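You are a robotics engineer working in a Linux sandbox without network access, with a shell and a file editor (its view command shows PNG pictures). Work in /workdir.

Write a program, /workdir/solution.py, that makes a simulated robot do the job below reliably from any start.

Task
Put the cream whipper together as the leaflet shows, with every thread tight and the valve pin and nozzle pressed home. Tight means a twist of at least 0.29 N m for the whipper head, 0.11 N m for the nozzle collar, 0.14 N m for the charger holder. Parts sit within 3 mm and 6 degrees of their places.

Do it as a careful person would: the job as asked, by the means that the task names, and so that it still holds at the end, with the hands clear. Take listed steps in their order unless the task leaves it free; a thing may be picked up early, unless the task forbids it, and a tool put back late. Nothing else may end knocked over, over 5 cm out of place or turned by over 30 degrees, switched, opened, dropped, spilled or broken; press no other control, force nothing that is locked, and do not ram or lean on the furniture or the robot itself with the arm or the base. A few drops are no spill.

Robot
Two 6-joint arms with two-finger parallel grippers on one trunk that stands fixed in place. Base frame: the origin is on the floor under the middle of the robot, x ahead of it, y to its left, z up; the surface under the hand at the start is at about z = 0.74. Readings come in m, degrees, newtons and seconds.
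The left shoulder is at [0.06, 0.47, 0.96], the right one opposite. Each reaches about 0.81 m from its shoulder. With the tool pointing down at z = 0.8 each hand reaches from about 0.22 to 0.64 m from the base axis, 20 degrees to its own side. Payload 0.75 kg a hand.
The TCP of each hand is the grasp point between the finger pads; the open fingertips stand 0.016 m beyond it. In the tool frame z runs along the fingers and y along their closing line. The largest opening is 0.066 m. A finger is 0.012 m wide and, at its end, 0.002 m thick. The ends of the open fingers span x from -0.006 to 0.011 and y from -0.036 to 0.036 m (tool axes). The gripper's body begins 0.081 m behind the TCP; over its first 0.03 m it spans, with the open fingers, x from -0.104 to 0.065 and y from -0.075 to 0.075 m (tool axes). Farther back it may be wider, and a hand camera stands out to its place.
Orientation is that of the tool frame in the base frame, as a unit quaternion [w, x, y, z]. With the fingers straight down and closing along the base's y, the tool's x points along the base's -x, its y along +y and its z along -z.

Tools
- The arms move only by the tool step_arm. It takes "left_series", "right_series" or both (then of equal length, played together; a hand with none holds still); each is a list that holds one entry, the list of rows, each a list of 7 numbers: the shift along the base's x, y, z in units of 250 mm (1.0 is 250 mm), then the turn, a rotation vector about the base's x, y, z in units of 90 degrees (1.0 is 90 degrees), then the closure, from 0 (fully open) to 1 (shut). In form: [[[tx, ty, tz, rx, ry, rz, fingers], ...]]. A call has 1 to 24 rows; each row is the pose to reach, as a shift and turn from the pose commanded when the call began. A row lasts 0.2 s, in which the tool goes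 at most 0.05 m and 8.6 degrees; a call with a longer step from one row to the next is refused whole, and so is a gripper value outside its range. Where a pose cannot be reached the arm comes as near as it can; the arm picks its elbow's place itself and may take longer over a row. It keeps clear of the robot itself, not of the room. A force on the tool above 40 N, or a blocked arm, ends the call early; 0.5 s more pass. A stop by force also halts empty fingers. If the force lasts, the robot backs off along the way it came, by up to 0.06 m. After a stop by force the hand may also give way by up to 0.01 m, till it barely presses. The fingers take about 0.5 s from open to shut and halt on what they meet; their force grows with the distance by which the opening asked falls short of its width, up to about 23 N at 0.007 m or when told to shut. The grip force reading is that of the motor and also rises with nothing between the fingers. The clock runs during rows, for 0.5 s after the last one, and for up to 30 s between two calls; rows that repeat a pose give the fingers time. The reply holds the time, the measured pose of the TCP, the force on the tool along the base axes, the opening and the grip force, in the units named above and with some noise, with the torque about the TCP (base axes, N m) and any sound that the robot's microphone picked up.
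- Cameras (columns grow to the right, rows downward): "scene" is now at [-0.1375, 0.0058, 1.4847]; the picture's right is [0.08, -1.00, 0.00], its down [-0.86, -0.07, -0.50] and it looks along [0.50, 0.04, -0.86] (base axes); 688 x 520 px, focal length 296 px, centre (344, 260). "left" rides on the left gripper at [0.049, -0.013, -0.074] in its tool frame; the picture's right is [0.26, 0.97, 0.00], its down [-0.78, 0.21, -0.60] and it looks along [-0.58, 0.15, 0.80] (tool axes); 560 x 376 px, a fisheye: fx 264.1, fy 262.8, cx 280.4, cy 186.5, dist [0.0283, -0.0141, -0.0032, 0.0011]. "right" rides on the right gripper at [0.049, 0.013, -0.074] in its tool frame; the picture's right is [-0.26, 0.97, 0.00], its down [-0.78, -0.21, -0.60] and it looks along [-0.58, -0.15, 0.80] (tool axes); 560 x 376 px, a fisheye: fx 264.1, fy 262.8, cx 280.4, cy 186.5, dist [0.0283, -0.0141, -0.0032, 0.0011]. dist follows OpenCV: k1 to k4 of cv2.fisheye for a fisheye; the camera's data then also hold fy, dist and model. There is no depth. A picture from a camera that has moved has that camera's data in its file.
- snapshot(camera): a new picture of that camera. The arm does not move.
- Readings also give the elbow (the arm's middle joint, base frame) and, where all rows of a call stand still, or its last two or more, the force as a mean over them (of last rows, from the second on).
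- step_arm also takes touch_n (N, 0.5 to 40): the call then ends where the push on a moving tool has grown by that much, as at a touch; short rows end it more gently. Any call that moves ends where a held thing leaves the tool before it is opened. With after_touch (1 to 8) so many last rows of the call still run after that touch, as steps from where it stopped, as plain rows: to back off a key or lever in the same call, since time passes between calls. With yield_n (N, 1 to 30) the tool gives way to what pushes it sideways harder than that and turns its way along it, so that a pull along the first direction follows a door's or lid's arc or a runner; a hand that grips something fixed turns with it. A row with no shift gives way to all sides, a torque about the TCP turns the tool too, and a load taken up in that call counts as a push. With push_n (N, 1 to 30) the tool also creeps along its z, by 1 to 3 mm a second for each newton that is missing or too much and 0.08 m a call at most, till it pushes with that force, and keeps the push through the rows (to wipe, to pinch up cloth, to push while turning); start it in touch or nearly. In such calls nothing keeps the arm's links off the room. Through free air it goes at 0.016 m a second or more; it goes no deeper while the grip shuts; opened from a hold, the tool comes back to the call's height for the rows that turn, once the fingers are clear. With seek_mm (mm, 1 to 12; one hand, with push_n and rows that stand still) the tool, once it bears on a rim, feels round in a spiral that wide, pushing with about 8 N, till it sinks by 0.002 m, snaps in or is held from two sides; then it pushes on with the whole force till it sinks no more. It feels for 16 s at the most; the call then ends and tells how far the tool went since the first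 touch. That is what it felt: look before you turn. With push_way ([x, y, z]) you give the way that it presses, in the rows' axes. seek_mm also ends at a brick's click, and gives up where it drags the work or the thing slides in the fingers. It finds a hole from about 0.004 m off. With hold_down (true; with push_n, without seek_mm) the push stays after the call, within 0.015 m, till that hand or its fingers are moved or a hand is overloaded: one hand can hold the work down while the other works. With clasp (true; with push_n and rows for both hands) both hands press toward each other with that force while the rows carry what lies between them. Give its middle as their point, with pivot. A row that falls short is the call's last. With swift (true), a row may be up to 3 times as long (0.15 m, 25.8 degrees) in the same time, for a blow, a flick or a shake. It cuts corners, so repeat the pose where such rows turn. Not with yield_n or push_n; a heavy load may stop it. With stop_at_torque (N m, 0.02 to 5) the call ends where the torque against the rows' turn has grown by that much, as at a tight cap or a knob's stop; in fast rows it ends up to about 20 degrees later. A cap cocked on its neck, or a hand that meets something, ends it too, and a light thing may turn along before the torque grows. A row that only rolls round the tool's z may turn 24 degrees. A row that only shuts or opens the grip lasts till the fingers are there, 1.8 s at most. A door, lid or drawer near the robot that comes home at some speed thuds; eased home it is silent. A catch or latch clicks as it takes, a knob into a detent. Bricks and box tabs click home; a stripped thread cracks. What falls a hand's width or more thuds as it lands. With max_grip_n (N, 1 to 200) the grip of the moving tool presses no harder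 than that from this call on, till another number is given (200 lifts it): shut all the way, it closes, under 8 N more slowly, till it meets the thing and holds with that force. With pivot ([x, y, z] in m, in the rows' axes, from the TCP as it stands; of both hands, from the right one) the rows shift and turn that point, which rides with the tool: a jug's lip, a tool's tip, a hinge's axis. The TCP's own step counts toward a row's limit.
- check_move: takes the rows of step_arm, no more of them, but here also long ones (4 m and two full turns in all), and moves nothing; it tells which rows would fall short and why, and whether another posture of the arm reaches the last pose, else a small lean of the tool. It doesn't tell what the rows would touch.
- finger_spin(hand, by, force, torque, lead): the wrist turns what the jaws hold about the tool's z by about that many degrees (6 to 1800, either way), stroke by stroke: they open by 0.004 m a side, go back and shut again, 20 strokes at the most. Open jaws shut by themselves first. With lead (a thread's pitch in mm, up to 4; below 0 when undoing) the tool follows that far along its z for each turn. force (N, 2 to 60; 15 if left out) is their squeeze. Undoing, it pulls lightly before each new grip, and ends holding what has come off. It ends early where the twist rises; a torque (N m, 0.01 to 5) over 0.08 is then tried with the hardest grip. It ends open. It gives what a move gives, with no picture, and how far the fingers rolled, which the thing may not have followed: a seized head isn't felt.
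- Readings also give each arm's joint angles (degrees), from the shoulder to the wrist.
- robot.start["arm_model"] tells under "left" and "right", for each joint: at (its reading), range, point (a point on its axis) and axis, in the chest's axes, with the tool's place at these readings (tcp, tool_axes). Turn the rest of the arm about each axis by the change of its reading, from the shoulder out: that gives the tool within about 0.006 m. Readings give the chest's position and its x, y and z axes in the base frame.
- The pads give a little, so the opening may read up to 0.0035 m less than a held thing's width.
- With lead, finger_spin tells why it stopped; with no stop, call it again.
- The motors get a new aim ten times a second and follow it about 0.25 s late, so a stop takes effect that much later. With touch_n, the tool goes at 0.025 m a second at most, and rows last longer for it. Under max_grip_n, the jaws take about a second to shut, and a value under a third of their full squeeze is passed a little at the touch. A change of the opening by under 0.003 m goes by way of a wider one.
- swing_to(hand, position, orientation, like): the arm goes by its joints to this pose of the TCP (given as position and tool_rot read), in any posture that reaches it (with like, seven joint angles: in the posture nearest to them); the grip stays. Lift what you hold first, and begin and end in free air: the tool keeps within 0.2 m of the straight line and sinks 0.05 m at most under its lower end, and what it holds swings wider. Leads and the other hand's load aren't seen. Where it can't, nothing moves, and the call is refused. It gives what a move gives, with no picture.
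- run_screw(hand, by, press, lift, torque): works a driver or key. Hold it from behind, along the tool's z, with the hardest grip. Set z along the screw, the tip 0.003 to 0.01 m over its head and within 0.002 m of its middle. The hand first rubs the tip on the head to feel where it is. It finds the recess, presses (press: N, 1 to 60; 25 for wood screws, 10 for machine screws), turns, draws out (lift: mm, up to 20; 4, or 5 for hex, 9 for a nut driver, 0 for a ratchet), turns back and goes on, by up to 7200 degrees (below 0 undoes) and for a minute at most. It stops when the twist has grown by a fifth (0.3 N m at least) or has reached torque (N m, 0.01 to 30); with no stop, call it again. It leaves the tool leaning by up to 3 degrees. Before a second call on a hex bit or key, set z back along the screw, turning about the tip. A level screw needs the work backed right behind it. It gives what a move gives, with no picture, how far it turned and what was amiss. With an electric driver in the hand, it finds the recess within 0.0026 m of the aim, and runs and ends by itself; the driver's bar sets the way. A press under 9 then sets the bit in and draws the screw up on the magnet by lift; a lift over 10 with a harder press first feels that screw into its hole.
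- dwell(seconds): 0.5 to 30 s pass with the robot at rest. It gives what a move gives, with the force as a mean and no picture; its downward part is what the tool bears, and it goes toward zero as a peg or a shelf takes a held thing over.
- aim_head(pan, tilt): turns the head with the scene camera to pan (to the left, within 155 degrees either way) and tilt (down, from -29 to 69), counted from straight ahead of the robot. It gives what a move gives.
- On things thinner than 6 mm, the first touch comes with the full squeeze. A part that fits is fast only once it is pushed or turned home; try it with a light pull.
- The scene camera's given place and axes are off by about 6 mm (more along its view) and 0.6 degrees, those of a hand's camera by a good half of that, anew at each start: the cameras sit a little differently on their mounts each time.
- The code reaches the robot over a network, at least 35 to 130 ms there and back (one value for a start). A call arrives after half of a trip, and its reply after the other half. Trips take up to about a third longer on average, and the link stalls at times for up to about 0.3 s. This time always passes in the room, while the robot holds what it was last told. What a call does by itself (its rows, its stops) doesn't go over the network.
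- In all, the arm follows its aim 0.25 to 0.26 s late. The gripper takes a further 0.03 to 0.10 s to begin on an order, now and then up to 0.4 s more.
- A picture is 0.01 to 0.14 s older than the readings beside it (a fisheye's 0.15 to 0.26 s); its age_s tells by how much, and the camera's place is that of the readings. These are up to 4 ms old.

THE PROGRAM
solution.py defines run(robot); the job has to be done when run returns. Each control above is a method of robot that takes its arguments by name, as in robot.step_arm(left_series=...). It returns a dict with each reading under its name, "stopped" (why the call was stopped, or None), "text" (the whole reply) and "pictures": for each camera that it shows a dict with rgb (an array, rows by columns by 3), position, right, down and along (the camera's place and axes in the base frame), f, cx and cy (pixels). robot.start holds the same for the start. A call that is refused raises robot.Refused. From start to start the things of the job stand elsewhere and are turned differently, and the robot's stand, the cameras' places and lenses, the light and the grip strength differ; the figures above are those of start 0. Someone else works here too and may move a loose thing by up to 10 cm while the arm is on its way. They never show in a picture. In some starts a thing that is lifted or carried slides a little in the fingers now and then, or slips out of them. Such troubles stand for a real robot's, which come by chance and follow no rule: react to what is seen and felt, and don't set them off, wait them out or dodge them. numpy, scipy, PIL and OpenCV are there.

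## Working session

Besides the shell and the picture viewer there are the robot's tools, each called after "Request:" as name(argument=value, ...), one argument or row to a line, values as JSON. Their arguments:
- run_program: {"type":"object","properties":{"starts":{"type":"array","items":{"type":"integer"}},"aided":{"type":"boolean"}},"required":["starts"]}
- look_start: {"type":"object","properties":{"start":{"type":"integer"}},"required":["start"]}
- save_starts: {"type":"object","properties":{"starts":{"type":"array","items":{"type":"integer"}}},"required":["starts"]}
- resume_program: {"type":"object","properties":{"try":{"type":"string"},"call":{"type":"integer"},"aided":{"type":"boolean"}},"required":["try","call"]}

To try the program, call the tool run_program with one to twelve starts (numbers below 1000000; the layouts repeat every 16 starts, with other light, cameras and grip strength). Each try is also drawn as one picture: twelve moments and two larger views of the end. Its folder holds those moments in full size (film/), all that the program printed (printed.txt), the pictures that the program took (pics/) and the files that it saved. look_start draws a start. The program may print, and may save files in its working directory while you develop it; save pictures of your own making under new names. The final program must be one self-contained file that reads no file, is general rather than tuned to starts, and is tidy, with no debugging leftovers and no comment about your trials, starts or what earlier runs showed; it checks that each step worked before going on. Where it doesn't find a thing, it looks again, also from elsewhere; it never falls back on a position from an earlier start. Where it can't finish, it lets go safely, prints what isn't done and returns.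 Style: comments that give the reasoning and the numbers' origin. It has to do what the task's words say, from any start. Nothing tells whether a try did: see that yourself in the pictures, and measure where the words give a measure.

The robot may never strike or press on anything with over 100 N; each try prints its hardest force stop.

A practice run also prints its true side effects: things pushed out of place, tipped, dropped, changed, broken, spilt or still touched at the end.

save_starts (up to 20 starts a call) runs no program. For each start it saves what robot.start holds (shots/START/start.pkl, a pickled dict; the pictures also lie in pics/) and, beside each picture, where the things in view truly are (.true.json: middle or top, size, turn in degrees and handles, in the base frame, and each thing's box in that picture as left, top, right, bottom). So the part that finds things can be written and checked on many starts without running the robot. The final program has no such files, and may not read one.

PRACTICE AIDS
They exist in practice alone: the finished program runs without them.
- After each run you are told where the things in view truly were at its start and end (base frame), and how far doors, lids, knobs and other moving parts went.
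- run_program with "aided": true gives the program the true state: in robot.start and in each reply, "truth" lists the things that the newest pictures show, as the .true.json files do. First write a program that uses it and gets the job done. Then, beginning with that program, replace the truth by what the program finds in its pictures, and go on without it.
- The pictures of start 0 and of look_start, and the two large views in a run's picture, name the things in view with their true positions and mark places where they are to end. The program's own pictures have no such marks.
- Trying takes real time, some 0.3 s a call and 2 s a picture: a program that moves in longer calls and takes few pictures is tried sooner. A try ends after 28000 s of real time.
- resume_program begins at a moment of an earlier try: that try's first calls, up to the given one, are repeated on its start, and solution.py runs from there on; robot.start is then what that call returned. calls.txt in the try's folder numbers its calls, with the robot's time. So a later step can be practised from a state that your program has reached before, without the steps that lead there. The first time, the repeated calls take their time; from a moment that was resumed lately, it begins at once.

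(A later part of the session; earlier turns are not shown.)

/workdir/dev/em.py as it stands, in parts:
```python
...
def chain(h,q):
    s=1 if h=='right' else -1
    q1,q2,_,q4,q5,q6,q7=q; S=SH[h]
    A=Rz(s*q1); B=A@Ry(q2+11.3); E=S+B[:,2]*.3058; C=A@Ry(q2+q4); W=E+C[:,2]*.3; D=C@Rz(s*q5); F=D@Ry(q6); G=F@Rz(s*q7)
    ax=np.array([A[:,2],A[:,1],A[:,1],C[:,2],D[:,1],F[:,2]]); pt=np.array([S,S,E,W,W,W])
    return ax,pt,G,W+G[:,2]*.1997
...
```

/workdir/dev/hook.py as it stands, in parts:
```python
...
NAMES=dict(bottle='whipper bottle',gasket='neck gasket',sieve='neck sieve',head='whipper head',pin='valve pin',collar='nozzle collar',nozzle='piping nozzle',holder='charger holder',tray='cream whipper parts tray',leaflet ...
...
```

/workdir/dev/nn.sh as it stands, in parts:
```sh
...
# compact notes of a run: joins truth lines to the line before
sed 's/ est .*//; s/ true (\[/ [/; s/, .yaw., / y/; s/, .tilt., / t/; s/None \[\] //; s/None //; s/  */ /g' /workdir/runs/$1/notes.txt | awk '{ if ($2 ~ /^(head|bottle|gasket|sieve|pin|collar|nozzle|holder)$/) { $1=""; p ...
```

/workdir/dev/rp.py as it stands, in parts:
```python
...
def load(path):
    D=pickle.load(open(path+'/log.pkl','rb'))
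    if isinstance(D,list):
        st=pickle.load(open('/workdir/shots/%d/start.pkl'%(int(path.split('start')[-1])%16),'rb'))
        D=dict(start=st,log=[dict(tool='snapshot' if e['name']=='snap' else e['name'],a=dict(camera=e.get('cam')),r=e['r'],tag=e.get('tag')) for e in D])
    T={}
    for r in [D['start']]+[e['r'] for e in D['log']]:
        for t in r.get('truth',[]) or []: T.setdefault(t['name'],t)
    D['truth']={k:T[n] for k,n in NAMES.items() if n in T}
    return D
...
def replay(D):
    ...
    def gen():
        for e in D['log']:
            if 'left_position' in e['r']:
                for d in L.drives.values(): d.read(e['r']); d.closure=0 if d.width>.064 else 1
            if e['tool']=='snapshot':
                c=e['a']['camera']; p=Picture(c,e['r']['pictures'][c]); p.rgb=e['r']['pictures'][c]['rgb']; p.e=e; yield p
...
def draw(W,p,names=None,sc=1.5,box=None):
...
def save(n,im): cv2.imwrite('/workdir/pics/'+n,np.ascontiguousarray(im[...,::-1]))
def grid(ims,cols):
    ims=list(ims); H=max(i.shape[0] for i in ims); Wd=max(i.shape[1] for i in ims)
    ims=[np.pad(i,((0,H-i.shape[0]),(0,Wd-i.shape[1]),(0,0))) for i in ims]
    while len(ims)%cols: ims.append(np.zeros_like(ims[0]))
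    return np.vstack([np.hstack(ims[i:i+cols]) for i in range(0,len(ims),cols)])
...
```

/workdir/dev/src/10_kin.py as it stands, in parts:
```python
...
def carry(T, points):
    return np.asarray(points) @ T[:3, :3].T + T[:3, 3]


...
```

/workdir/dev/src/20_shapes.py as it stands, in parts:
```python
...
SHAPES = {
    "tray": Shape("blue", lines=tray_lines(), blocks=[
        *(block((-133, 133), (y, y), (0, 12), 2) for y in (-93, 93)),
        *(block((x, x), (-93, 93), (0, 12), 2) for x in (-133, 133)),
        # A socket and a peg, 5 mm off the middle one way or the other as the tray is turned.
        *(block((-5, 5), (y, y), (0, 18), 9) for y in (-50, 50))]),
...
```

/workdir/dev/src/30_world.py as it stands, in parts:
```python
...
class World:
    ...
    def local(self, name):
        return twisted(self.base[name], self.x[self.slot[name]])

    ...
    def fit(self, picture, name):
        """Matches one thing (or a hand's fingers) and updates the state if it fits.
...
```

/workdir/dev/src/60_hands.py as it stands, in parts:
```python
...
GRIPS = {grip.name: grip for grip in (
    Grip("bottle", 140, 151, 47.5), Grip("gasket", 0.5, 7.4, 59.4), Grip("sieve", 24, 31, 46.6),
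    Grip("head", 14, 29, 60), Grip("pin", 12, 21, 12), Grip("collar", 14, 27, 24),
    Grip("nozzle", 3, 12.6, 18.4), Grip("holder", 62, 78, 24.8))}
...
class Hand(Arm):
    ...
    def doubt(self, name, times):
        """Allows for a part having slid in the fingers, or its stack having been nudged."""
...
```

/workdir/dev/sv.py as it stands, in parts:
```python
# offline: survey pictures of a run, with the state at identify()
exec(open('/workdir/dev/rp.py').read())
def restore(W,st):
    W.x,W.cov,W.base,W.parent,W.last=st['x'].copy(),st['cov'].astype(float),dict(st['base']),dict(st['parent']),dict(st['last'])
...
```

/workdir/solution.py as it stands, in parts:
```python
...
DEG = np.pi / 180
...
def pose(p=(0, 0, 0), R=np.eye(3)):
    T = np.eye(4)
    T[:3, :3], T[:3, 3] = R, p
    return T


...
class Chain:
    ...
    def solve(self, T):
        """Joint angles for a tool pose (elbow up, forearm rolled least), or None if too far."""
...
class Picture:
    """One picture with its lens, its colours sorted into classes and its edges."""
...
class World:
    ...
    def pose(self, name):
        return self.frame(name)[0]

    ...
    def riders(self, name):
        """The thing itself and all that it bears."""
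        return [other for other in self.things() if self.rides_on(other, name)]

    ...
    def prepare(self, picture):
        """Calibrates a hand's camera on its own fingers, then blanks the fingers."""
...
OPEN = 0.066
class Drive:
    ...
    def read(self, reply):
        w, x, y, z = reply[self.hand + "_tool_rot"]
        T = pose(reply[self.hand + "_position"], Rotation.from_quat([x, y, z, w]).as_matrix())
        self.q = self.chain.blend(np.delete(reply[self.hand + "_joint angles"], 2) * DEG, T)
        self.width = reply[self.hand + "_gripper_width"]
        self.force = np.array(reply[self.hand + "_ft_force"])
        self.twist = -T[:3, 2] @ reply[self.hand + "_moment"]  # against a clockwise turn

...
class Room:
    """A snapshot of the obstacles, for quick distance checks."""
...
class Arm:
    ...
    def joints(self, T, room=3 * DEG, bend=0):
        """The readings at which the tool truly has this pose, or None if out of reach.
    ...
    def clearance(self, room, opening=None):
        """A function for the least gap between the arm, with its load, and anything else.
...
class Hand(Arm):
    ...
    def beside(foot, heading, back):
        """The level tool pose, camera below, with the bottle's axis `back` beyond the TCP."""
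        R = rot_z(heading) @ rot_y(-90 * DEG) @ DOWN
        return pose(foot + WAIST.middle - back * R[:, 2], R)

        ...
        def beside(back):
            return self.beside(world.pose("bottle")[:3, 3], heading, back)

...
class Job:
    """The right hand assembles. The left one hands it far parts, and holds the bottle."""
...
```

```bash
cd /workdir/dev; export OMP_NUM_THREADS=1 OPENBLAS_NUM_THREADS=1; ls -la --time-style=full-iso ../runs/024_start20/{solution.py,notes.txt,film.png} | cut -c30-; cat > dbg.py <<'E'
# offline: Job with the state of a run just before snapshot call n (1-based count as in notes)
exec(open('/workdir/dev/sv.py').read().replace("exec(open('/workdir/dev/rp.py').read())","exec(open('/workdir/dev/rp.py').read().replace('[1-4]*','[1-7]*'))"))
def at(run,n,D=None):
    D=D or load('/workdir/runs/'+run); J=Job(types.SimpleNamespace(start=D['start'])); L=D['log']
    k=n-1
    while L[k]['world'] is None: k-=1
    e=L[k]; restore(J.world,e['world'])
    for h,d in J.link.drives.items():
        for f in L[:k+1][::-1]:
            if 'left_position' in f['r']: d.read(f['r']); break
        d.closure=e['closure'][h]; d.aim=e['aim'][h]
    S=D['extra'].get('surveys'); J.front=S[0]['front'] if S else None
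    c=e['a']['camera']; p=Picture(c,e['r']['pictures'][c]); p.rgb=e['r']['pictures'][c]['rgb']; J.world.prepare(p)
    return D,J,J.world,p
def calls(D,a,b,h='right'):
    for k in range(a-1,b):
        e=D['log'][k]; r=e['r']
        if e['tool']=='snapshot': print(k+1,'snap',e['a']['camera']); continue
        s=e['a'].get(h+'_series')
        print(k+1,e['tool'][:5],len(s[0]) if s else '-',(np.array(r[h+'_position'])*1000).round(1),(e['q'][h]/DEG).round(2),'a-q',((e['aim'][h]-e['q'][h])/DEG).round(2),'F',r[h+'_ft_force'],'w',r[h+'_gripper_width'],r.get('stopped') or '')
E
cat > t.py <<'E'
exec(open('dbg.py').read())
D,J,W,p=at('024_start19',42); calls(D,39,61)
ims=[]
for n in (40,42,58,61):
    D,J,W,p=at('024_start19',n,D); ims.append(draw(W,p,['gasket','bottle'],1.5))
save('a.png',grid(ims,2))
D,J,W,p=at('024_start20',242)
foot=W.pose('bottle')[:3,3]; h=J.left; print(foot,np.linalg.norm((foot-h.chain.shoulder)[:2]))
gap=h.clearance(Room(W,'left',W.riders('bottle')+['head']),OPEN); st=np.arctan2(*(foot-h.chain.shoulder)[1::-1])
for turn in np.arange(-40,41,10):
    qs=[h.joints(h.beside(foot,st+turn*DEG,b),6*DEG,bend=-1) for b in (.005,.04,.08)]
    print(turn,[None if q is None else round(gap(q),3) for q in qs],[None if q is None else (q/DEG).round() for q in [h.chain.solve(h.beside(foot,st+turn*DEG,b)) for b in (.005,.08)]])
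print(h.chain.limits/DEG)
E
python3 t.py
```

```text
86 1970-01-01 00:00:00.000000000 +0000 ../runs/024_start20/film.png
27 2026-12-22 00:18:40.232627854 +0000 ../runs/024_start20/notes.txt
10 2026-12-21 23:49:22.131528605 +0000 ../runs/024_start20/solution.py
39 step_ 12 [ 309.3 -194.   936.6] [ 46.64   6.45 106.13   2.6   66.81   4.61] a-q [  1.81  46.95 -55.08   0.02   5.24   1.89] F [1.0, 0.5, 3.7] w 0.0586 
40 snap right
41 step_ 4 [ 309.8 -192.3  917.9] [ 46.81   8.04 107.89   2.58  63.25   4.63] a-q [-0.31 -1.71 -1.86  0.13  3.5  -0.09] F [1.0, 0.4, 2.5] w 0.0586 
42 snap right
43 step_ 3 [ 310.4 -192.   912. ] [ 46.77   8.63 108.35   2.6   62.17   4.67] a-q [ 0.13 -0.81 -0.4   0.    0.92  0.06] F [0.6, 0.9, 1.8] w 0.0586 
44 step_ 3 [ 310.6 -191.9  911.8] [ 46.74   8.65 108.36   2.64  62.08   4.64] a-q [ 0.06 -0.28  0.1  -0.21 -0.06  0.12] F [1.6, 1.6, -1.5] w 0.0586 
45 step_ 3 [ 310.5 -191.9  911.8] [ 46.75   8.64 108.37   2.65  62.08   4.64] a-q [ 0.02 -0.84 -0.44 -0.04  0.27  0.03] F [3.4, 2.6, -1.0] w 0.0586 
46 step_ 3 [ 309.1 -193.1  912. ] [ 46.79   8.61 108.37   2.63  62.62   4.59] a-q [-0.04 -0.79 -0.42  0.03 -0.24  0.05] F [-0.2, -1.3, -1.1] w 0.0586 
47 step_ 3 [ 309.4 -192.9  912.1] [ 46.79   8.59 108.37   2.6   62.53   4.6 ] a-q [-0.04 -0.78 -0.41  0.06  0.01  0.05] F [0.0, -0.8, -0.8] w 0.0586 
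48 step_ 3 [ 309.5 -192.8  912.2] [ 46.77   8.56 108.39   2.63  62.46   4.6 ] a-q [-0.14 -0.78 -0.43  0.   -0.13 -0.01] F [-0.1, 0.2, 0.0] w 0.0586 
49 step_ 3 [ 309.6 -192.5  912.3] [ 46.8    8.55 108.39   2.61  62.37   4.62] a-q [-0.01 -0.78 -0.44 -0.01 -0.07 -0.03] F [2.3, 1.3, 0.6] w 0.0586 
50 step_ 3 [ 309.7 -192.4  912.3] [ 46.8    8.56 108.37   2.61  62.36   4.62] a-q [-0.03 -0.82 -0.4   0.02 -0.1  -0.02] F [0.3, 0.7, 0.2] w 0.0586 
51 step_ 3 [ 310.1 -192.1  912.3] [ 46.78   8.54 108.4    2.64  62.17   4.81] a-q [-0.14 -0.82 -0.43 -0.02  0.19 -0.19] F [1.8, 1.9, -0.5] w 0.0586 
52 step_ 5 [ 310.7 -191.9  906.7] [ 46.64   9.43 108.36   2.83  61.88   4.54] a-q [-0.02 -1.7  -0.4  -0.21  0.48  0.08] F [-3.1, -2.2, 4.9] w 0.0583 
53 step_ 4 [ 310.6 -191.7  906.6] [ 46.83   8.66 109.47   2.54  60.15   4.73] a-q [-0.05  1.01 -1.47  0.1   2.02  0.08] F [2.8, 2.8, 5.0] w 0.0583 
54 step_ 4 [ 310.6 -191.8  904.3] [ 46.91   8.96 109.55   2.35  59.96   5.13] a-q [ 0.04 -1.24  0.1   0.    0.07 -0.18] F [0.0, 0.9, 7.6] w 0.058 
55 step_ 4 [ 310.4 -191.9  902. ] [ 46.95   9.16 109.76   2.29  59.59   5.27] a-q [-0.12 -0.04 -0.11  0.07  0.56 -0.55] F [0.0, 0.4, 9.8] w 0.0584 
56 step_ 4 [ 311.2 -191.5  902. ] [ 46.77   9.16 109.78   2.6   59.33   5.05] a-q [-0.09  0.17  0.07 -0.04  0.3  -0.13] F [0.0, 0.3, 14.3] w 0.0584 
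57 step_ 4 [ 310.9 -191.6  901.8] [ 46.91   9.14 109.85   2.34  59.29   5.33] a-q [-0.23  0.41  0.2   0.22 -0.08 -0.35] F [1.3, 1.0, 12.2] w 0.0584 
58 snap right
59 step_ 4 [ 311.1 -190.7  930.3] [ 46.89   6.73 107.09   2.42  64.19   5.49] a-q [ 0.05  2.83  2.96 -0.06 -4.87 -0.26] F [1.1, 0.9, -4.4] w 0.0584 
60 step_ 14 [ 359.6 -310.4  782.2] [ 27.25  19.58 123.8    2.4   35.48   0.22] a-q [ 19.66 -14.39 -17.58  -0.05  29.12   5.11] F [1.4, 0.5, 3.7] w 0.0584 
61 snap right
[ 0.36 -0.2   0.74] 0.7369654017287214
-40 [None, None, None] [array([ 53.,  86.,  18., -80., -54.,  73.]), array([ 47.,  68.,  54., -72., -64.,  53.])]
-30 [None, None, np.float64(0.008)] [array([ 55.,  73.,  45., -61., -48.,  51.]), array([ 50.,  61.,  71., -57., -59.,  38.])]
-20 [None, np.float64(0.007), np.float64(0.004)] [array([ 58.,  68.,  56., -43., -42.,  34.]), array([ 54.,  57.,  81., -39., -55.,  25.])]
-10 [None, np.float64(0.007), np.float64(0.006)] [array([ 62.,  65.,  62., -22., -39.,  18.]), array([ 60.,  54.,  88., -20., -53.,  12.])]
0 [None, np.float64(0.007), np.float64(0.004)] [array([ 66.,  64.,  64.,   0., -38.,  -0.]), array([ 66.,  53.,  90.,   0., -53.,  -0.])]
10 [None, np.float64(0.01), np.float64(0.008)] [array([ 69.,  65.,  62.,  22., -39., -18.]), array([ 72.,  54.,  88.,  20., -53., -12.])]
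20 [None, np.float64(0.011), np.float64(0.015)] [array([ 73.,  68.,  56.,  43., -42., -34.]), array([ 77.,  57.,  81.,  39., -55., -25.])]
30 [None, None, np.float64(0.036)] [array([ 76.,  73.,  45.,  61., -48., -51.]), array([ 81.,  61.,  71.,  57., -59., -38.])]
40 [None, None, None] [array([ 78.,  86.,  18.,  80., -54., -73.]), array([ 85.,  68.,  54.,  72., -64., -53.])]
[[-175.  175.]
 [-104.   70.]
 [   2.  178.]
 [-175.  175.]
 [-105.  126.]
 [-175.  175.]]
```

View /workdir/pics/a.png

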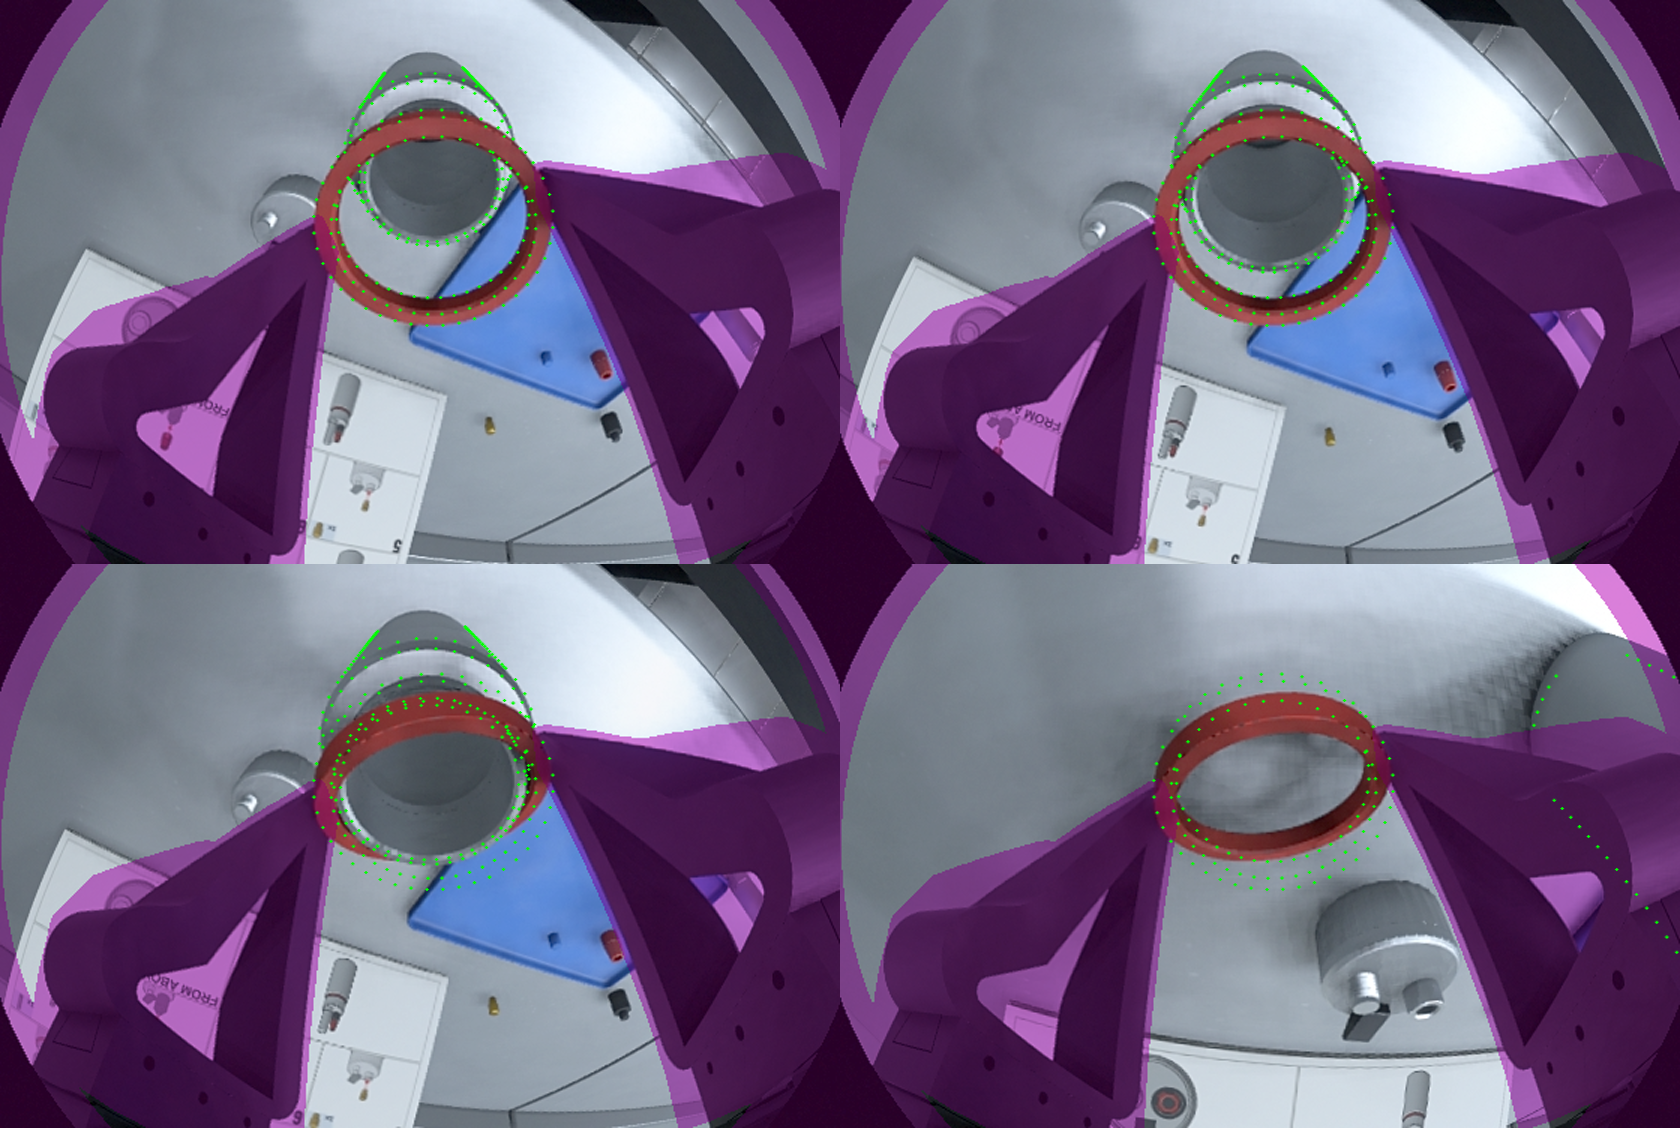

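```bash
cd /workdir/dev; export OMP_NUM_THREADS=1 OPENBLAS_NUM_THREADS=1; grep -E "TROUBLE|=====|survey" ../runs/024_start20/notes.txt | cut -c1-150 | tail -22; cat > t.py <<'E'
exec(open('dbg.py').read())
D=None
for run,ns in (('024_start19',(38,40,42,58)),('024_start20',(89,91,99,118,120,135))):
  D=None
  for n in ns:
    D,J,W,p=at(run,n,D); T={t['name']:t for t in p.e['r']['truth']} if hasattr(p,'e') else {t['name']:t for t in D['log'][n-1]['r']['truth']}
    part='gasket' if n<100 else 'sieve'
    J.right.held=GRIPS[part]; J.right.doubt(part,1); J.right.doubt('bottle',1)
    a=W.fit(p,part); b=W.fit(p,'bottle')
    if NAMES['bottle'] in T:
        c=lambda k:carry(W.pose(k),SHAPES[k].middle)
        print(n,round(a,2),round(b,2),'est',(c(part)-c('bottle'))*1000,'true',(np.array(T[NAMES[part]]['centre'])-T[NAMES['bottle']]['centre'])*1000,'tilt',W.pose(part)[:2,2]/DEG,T[NAMES[part]]['tilt'],T[NAMES['bottle']]['centre'],W.local(part)[:3,3]*1000)
D,J,W,p=at('024_start19',42); J.right.held=GRIPS['gasket']; J.right.doubt('gasket',1); J.right.doubt('bottle',1); W.fit(p,'gasket'); W.fit(p,'bottle')
save('a.png',draw(W,p,['gasket','bottle'],5,(190,20,390,230)))
E
python3 t.py
```

```text
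0 1s survey
26 31s ===== gasket
104 49s ===== sieve
140 54s ===== head
243 68s TROUBLE there is no room to work in @ mount arrange
247 68s survey
271 137s ===== head
374 153s TROUBLE there is no room to work in @ mount arrange
378 153s survey
402 226s ===== head
505 241s TROUBLE there is no room to work in @ mount arrange
509 241s survey
533 335s ===== head
534 336s TROUBLE the right arm was stopped: out of reach @ mount arrange relocate take travel check
540 337s survey
564 426s ===== head
574 435s TROUBLE no free way for the right arm @ mount arrange relocate put_down bring travel
575 444s TROUBLE no free way for the right arm @ free_hands put_down bring travel
38 0.78 0 est [118.3  156.03 -39.23] true [121. 157. -40.] tilt [0.34 0.65] 1 [0.311, -0.193, 0.816] [-0.34  0.12 15.14]
40 0.82 0.96 est [ -0.22  -1.08 107.92] true [  1.  -1. 107.] tilt [0.22 0.07] 1 [0.311, -0.193, 0.816] [-0.34  0.05 15.29]
42 0.83 0.93 est [ 0.48  0.92 89.18] true [ 1.  1. 88.] tilt [0.15 0.02] 1 [0.311, -0.193, 0.816] [-0.36  0.1  15.25]
58 0.19 0.77 est [ 1.    1.67 73.19] true [ 2.  2. 72.] tilt [-0.6  -0.62] 25 [0.311, -0.193, 0.816] [-0.34  0.09 15.23]
89 0.7 0.93 est [  2.18  -1.42 108.6 ] true [  2.  -2. 109.] tilt [ 0.27 -0.07] 1 [0.358, -0.202, 0.816] [-1.2   0.25 15.97]
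91 0.75 0.95 est [-0.49 -0.23 88.42] true [ 0. -1. 89.] tilt [ 0.28 -0.28] 1 [0.358, -0.202, 0.816] [-1.17  0.23 15.89]
99 0.92 0.9 est [-0.84  0.09 58.86] true [ 0.  0. 58.] tilt [-0.17 -0.07] 0 [0.358, -0.202, 0.816] [-0.78  0.08 14.82]
118 1.0 0.85 est [  1.35  -3.5  119.48] true [  2.  -3. 119.] tilt [0.2  0.08] 0 [0.358, -0.202, 0.816] [-8.26 -0.26 39.65]
120 0.97 0.95 est [ -0.06   0.61 101.66] true [  0.   0. 102.] tilt [-0.45 -0.46] 1 [0.358, -0.202, 0.816] [-7.87 -0.22 39.57]
135 0.97 0.86 est [ 0.34  0.68 68.45] true [ 0.  1. 68.] tilt [-0.08 -0.02] 0 [0.358, -0.202, 0.816] [-7.93 -0.27 39.61]
```

View /workdir/pics/a.png

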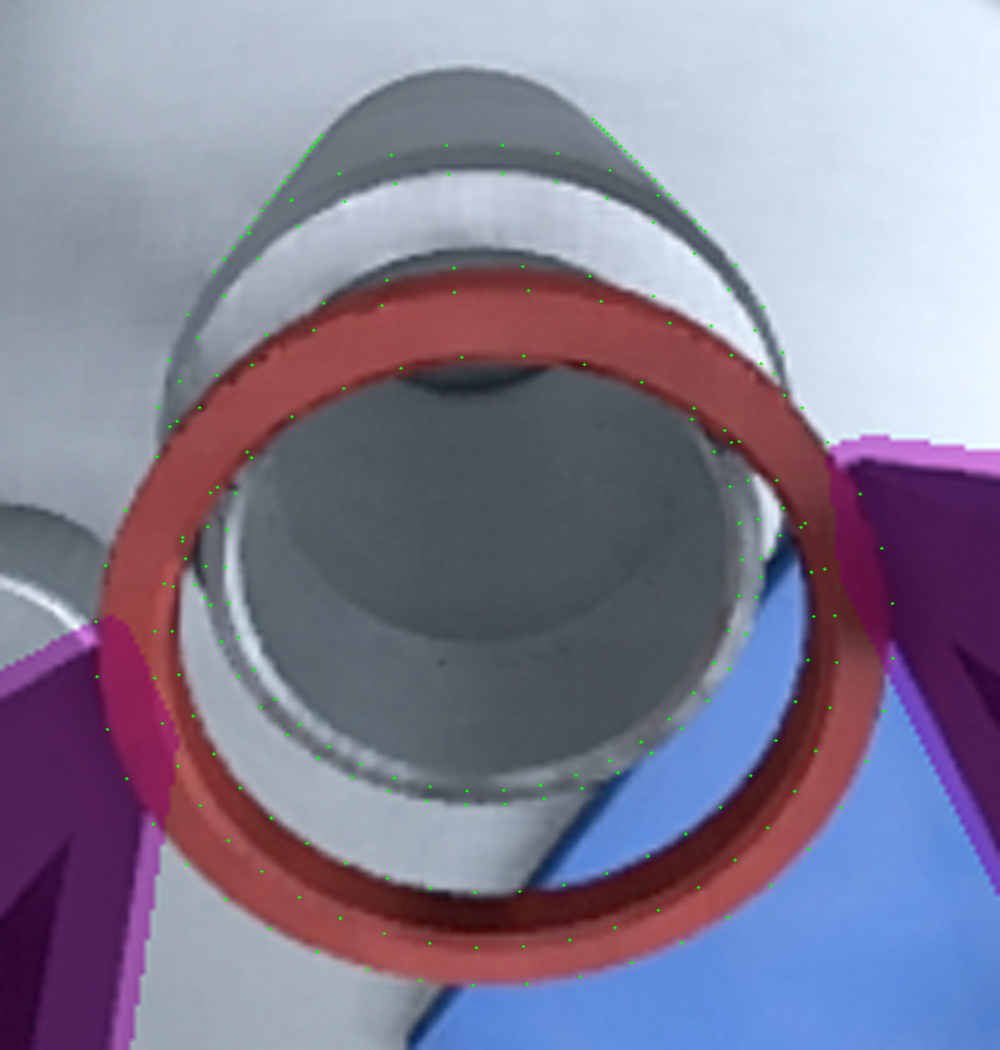

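```bash
cd /workdir/dev; export OMP_NUM_THREADS=1 OPENBLAS_NUM_THREADS=1; awk '$1>=271 && $1<=271 && /search/' ../runs/024_start20/notes.txt; awk '$1>=533' ../runs/024_start20/notes.txt | grep -v -E "search|est.*t0 true.*y-?[0-9]+$" | cut -c1-150; cat > t.py <<'E'
exec(open('dbg.py').read())
D,J,W,p=at('024_start20',533); calls(D,533,536); print(D['log'][533]['r']['text'][:500]); calls(D,570,580)
E
python3 t.py
```

```text
271 82s   search bottle 1 0.5
271 83s   search collar 1 0.48
271 84s   search nozzle 1 0.57
271 84s   search pin 1 0.49
271 88s   search head 1 0.53
271 91s   search holder 1 0.37
271 137s   search holder 26 0.37
533 335s    head est[350 -41 761] t0 y104 true[339 -43 762] t0 y108
533 335s    holder est[ 221 -522  751] t90 true[ 435 -360  783] t0 y122
533 335s ===== head
533 335s relocate holder
533 336s take right holder [  0. -90.]
534 336s TROUBLE the right arm was stopped: out of reach @ mount arrange relocate take travel check
540 337s survey
564 426s    head est[350 -41 761] t0 y104 true[339 -43 762] t0 y108
564 426s    holder est[ 380 -219  782] t180 true[ 435 -360  783] t0 y122
564 426s ===== head
564 426s relocate bottle
564 427s take right bottle [30.  0.]
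566 428s   look r rig 1.00 gas 0.85 sie 0.96 hea 0.69 pin 0.83
569 428s   look r gas 0.87 sie 0.94 *bot 0.85 hea 0.72 pin 0.75
572 428s   taken w 47.8 miss [-0.9 -0.2 -0.5]
574 429s   look r gas 0.94 sie 0.95 *bot 0.86 hea 0.67 pin 0.89
574 429s   lifted [ -2.   -0.  155.8] axis [ 0.01 -0.   -1.  ]
574 435s TROUBLE no free way for the right arm @ mount arrange relocate put_down bring travel
575 444s TROUBLE no free way for the right arm @ free_hands put_down bring travel
578 446s   look r gas 0.96 sie 0.90 *bot 0.86 hol 0.02 tra 0.97
583 446s   lowered left 0.6 F [-0.8 -0.4  6. ]
588 447s   look r rig 1.00 gas 0.78 *bot 0.94 hea 0.70 hol 0.02 noz 0.89 tra 0.97
533 step_ 15 [ 220.7 -399.3 1090.2] [ 23.97 -34.27 114.95  -0.19  99.61   4.01] a-q [ 16.78  71.18 -61.47  -2.03  -8.79  53.67] F [3.2, 1.8, 1.7] w 0.0663 
534 step_ 20 [ 230.2 -540.5  814.4] [-21.18  -6.4  153.1   -2.2   35.17  57.68] a-q [ 45.04 -28.32 -38.2    2.16  64.57 -53.8 ] F [0.3, -0.8, 4.3] w 0.0663 
535 step_ 3 [ 230.  -540.4  814.2] [-21.21  -6.37 153.13  -2.15  35.14  57.64] a-q [ 0.03 -0.41 -0.29 -0.05  0.04  0.04] F [0.3, -0.1, 2.9] w 0.0663 
536 step_ 17 [ 224.4 -543.2  887.7] [-22.22 -22.22 147.42  -1.97  56.85  56.47] a-q [  1.04  15.44   5.42  -0.23 -21.67   1.2 ] F [1.1, 0.3, -4.0] w 0.0663 
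time_s: 943.4
left_position: [0.2205, 0.4001, 1.0888]
left_tool_rot: [-0.003, 0.173, 0.985, 0.0]
left_ft_force: [0.5, -0.6, 0.3]
left_moment: [0.0, -0.01, 0.0]
left_gripper_width: 0.0659
left_grasp_force: 0.0
left_joint angles: [23.5, -34.4, 0.0, 115.3, 0.1, 99.4, 3.6]
left_elbow: [-0.0498, 0.5163, 1.2408]
right_position: [0.2302, -0.5405, 0.8144]
right_tool_rot: [-0.012, 0.623, 0.782, -0.016]
right_ft_force: [0.3, -0.8, 4.3]
right_moment: [0.04, 0.16, 0.05]
right_gripper_width: 0.0663
right_gra
570 step_ 3 [ 359.9 -206.7  911.6] [ 42.29  14.11 100.55  -2.17  66.72   7.25] a-q [ 0.02 -1.16 -1.03  0.07  1.57  4.94] F [0.0, 0.4, 3.1] w 0.062 
571 step_ 6 [ 359.2 -207.   895.4] [ 42.32  15.61 101.76  -2.22  64.5    6.89] a-q [ 0.02 -1.56 -1.36  0.03  2.23  0.08] F [0.7, 0.4, 3.1] w 0.062 
572 step_ 3 [ 359.2 -207.1  895.4] [ 42.28  15.6  101.77  -2.15  64.5    6.85] a-q [-0.12 -0.18 -0.12  0.14 -0.23  0.  ] F [-1.0, -0.1, 5.8] w 0.0478 
573 step_ 4 [ 358.7 -209.6  918.1] [42.13 13.8  99.68 -2.21 69.    6.47] a-q [ 0.03  1.62  1.98  0.2  -4.73  0.38] F [1.9, 1.9, -7.0] w 0.0478 
574 snap right
575 step_ 4 [ 359.3 -210.   947.4] [42.04 11.89 96.45 -2.17 74.16  6.18] a-q [ 0.25  0.14  2.27  0.01 -5.13  0.67] F [0.7, 0.2, -8.2] w 0.0478 
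576 step_ 4 [ 359.1 -210.   977.9] [42.11 10.25 92.69 -2.23 79.47  6.2 ] a-q [ 0.02 -0.09  2.89  0.01 -5.1   0.27] F [1.2, 0.2, -6.9] w 0.0478 
577 step_ 8 [ 282.1 -156.8  917.7] [ 55.73  11.61 102.94  -2.2   67.74   7.65] a-q [-13.69  -2.94 -11.17   0.02  11.91  -1.47] F [-0.4, 0.3, 0.0] w 0.0478 
578 snap right
579 step_ 4 [ 283.9 -157.6  900.6] [ 55.37  13.32 104.09  -2.09  65.27   7.34] a-q [ 0.3  -1.92 -1.33  0.06  2.54  0.38] F [0.4, 0.5, -1.3] w 0.0478 
580 step_ 4 [ 283.4 -158.   896.9] [ 55.38  13.55 104.55  -2.07  64.59   7.35] a-q [-0.08 -0.5  -0.25  0.18  0.28 -0.19] F [0.7, 1.2, -0.2] w 0.0478 
```

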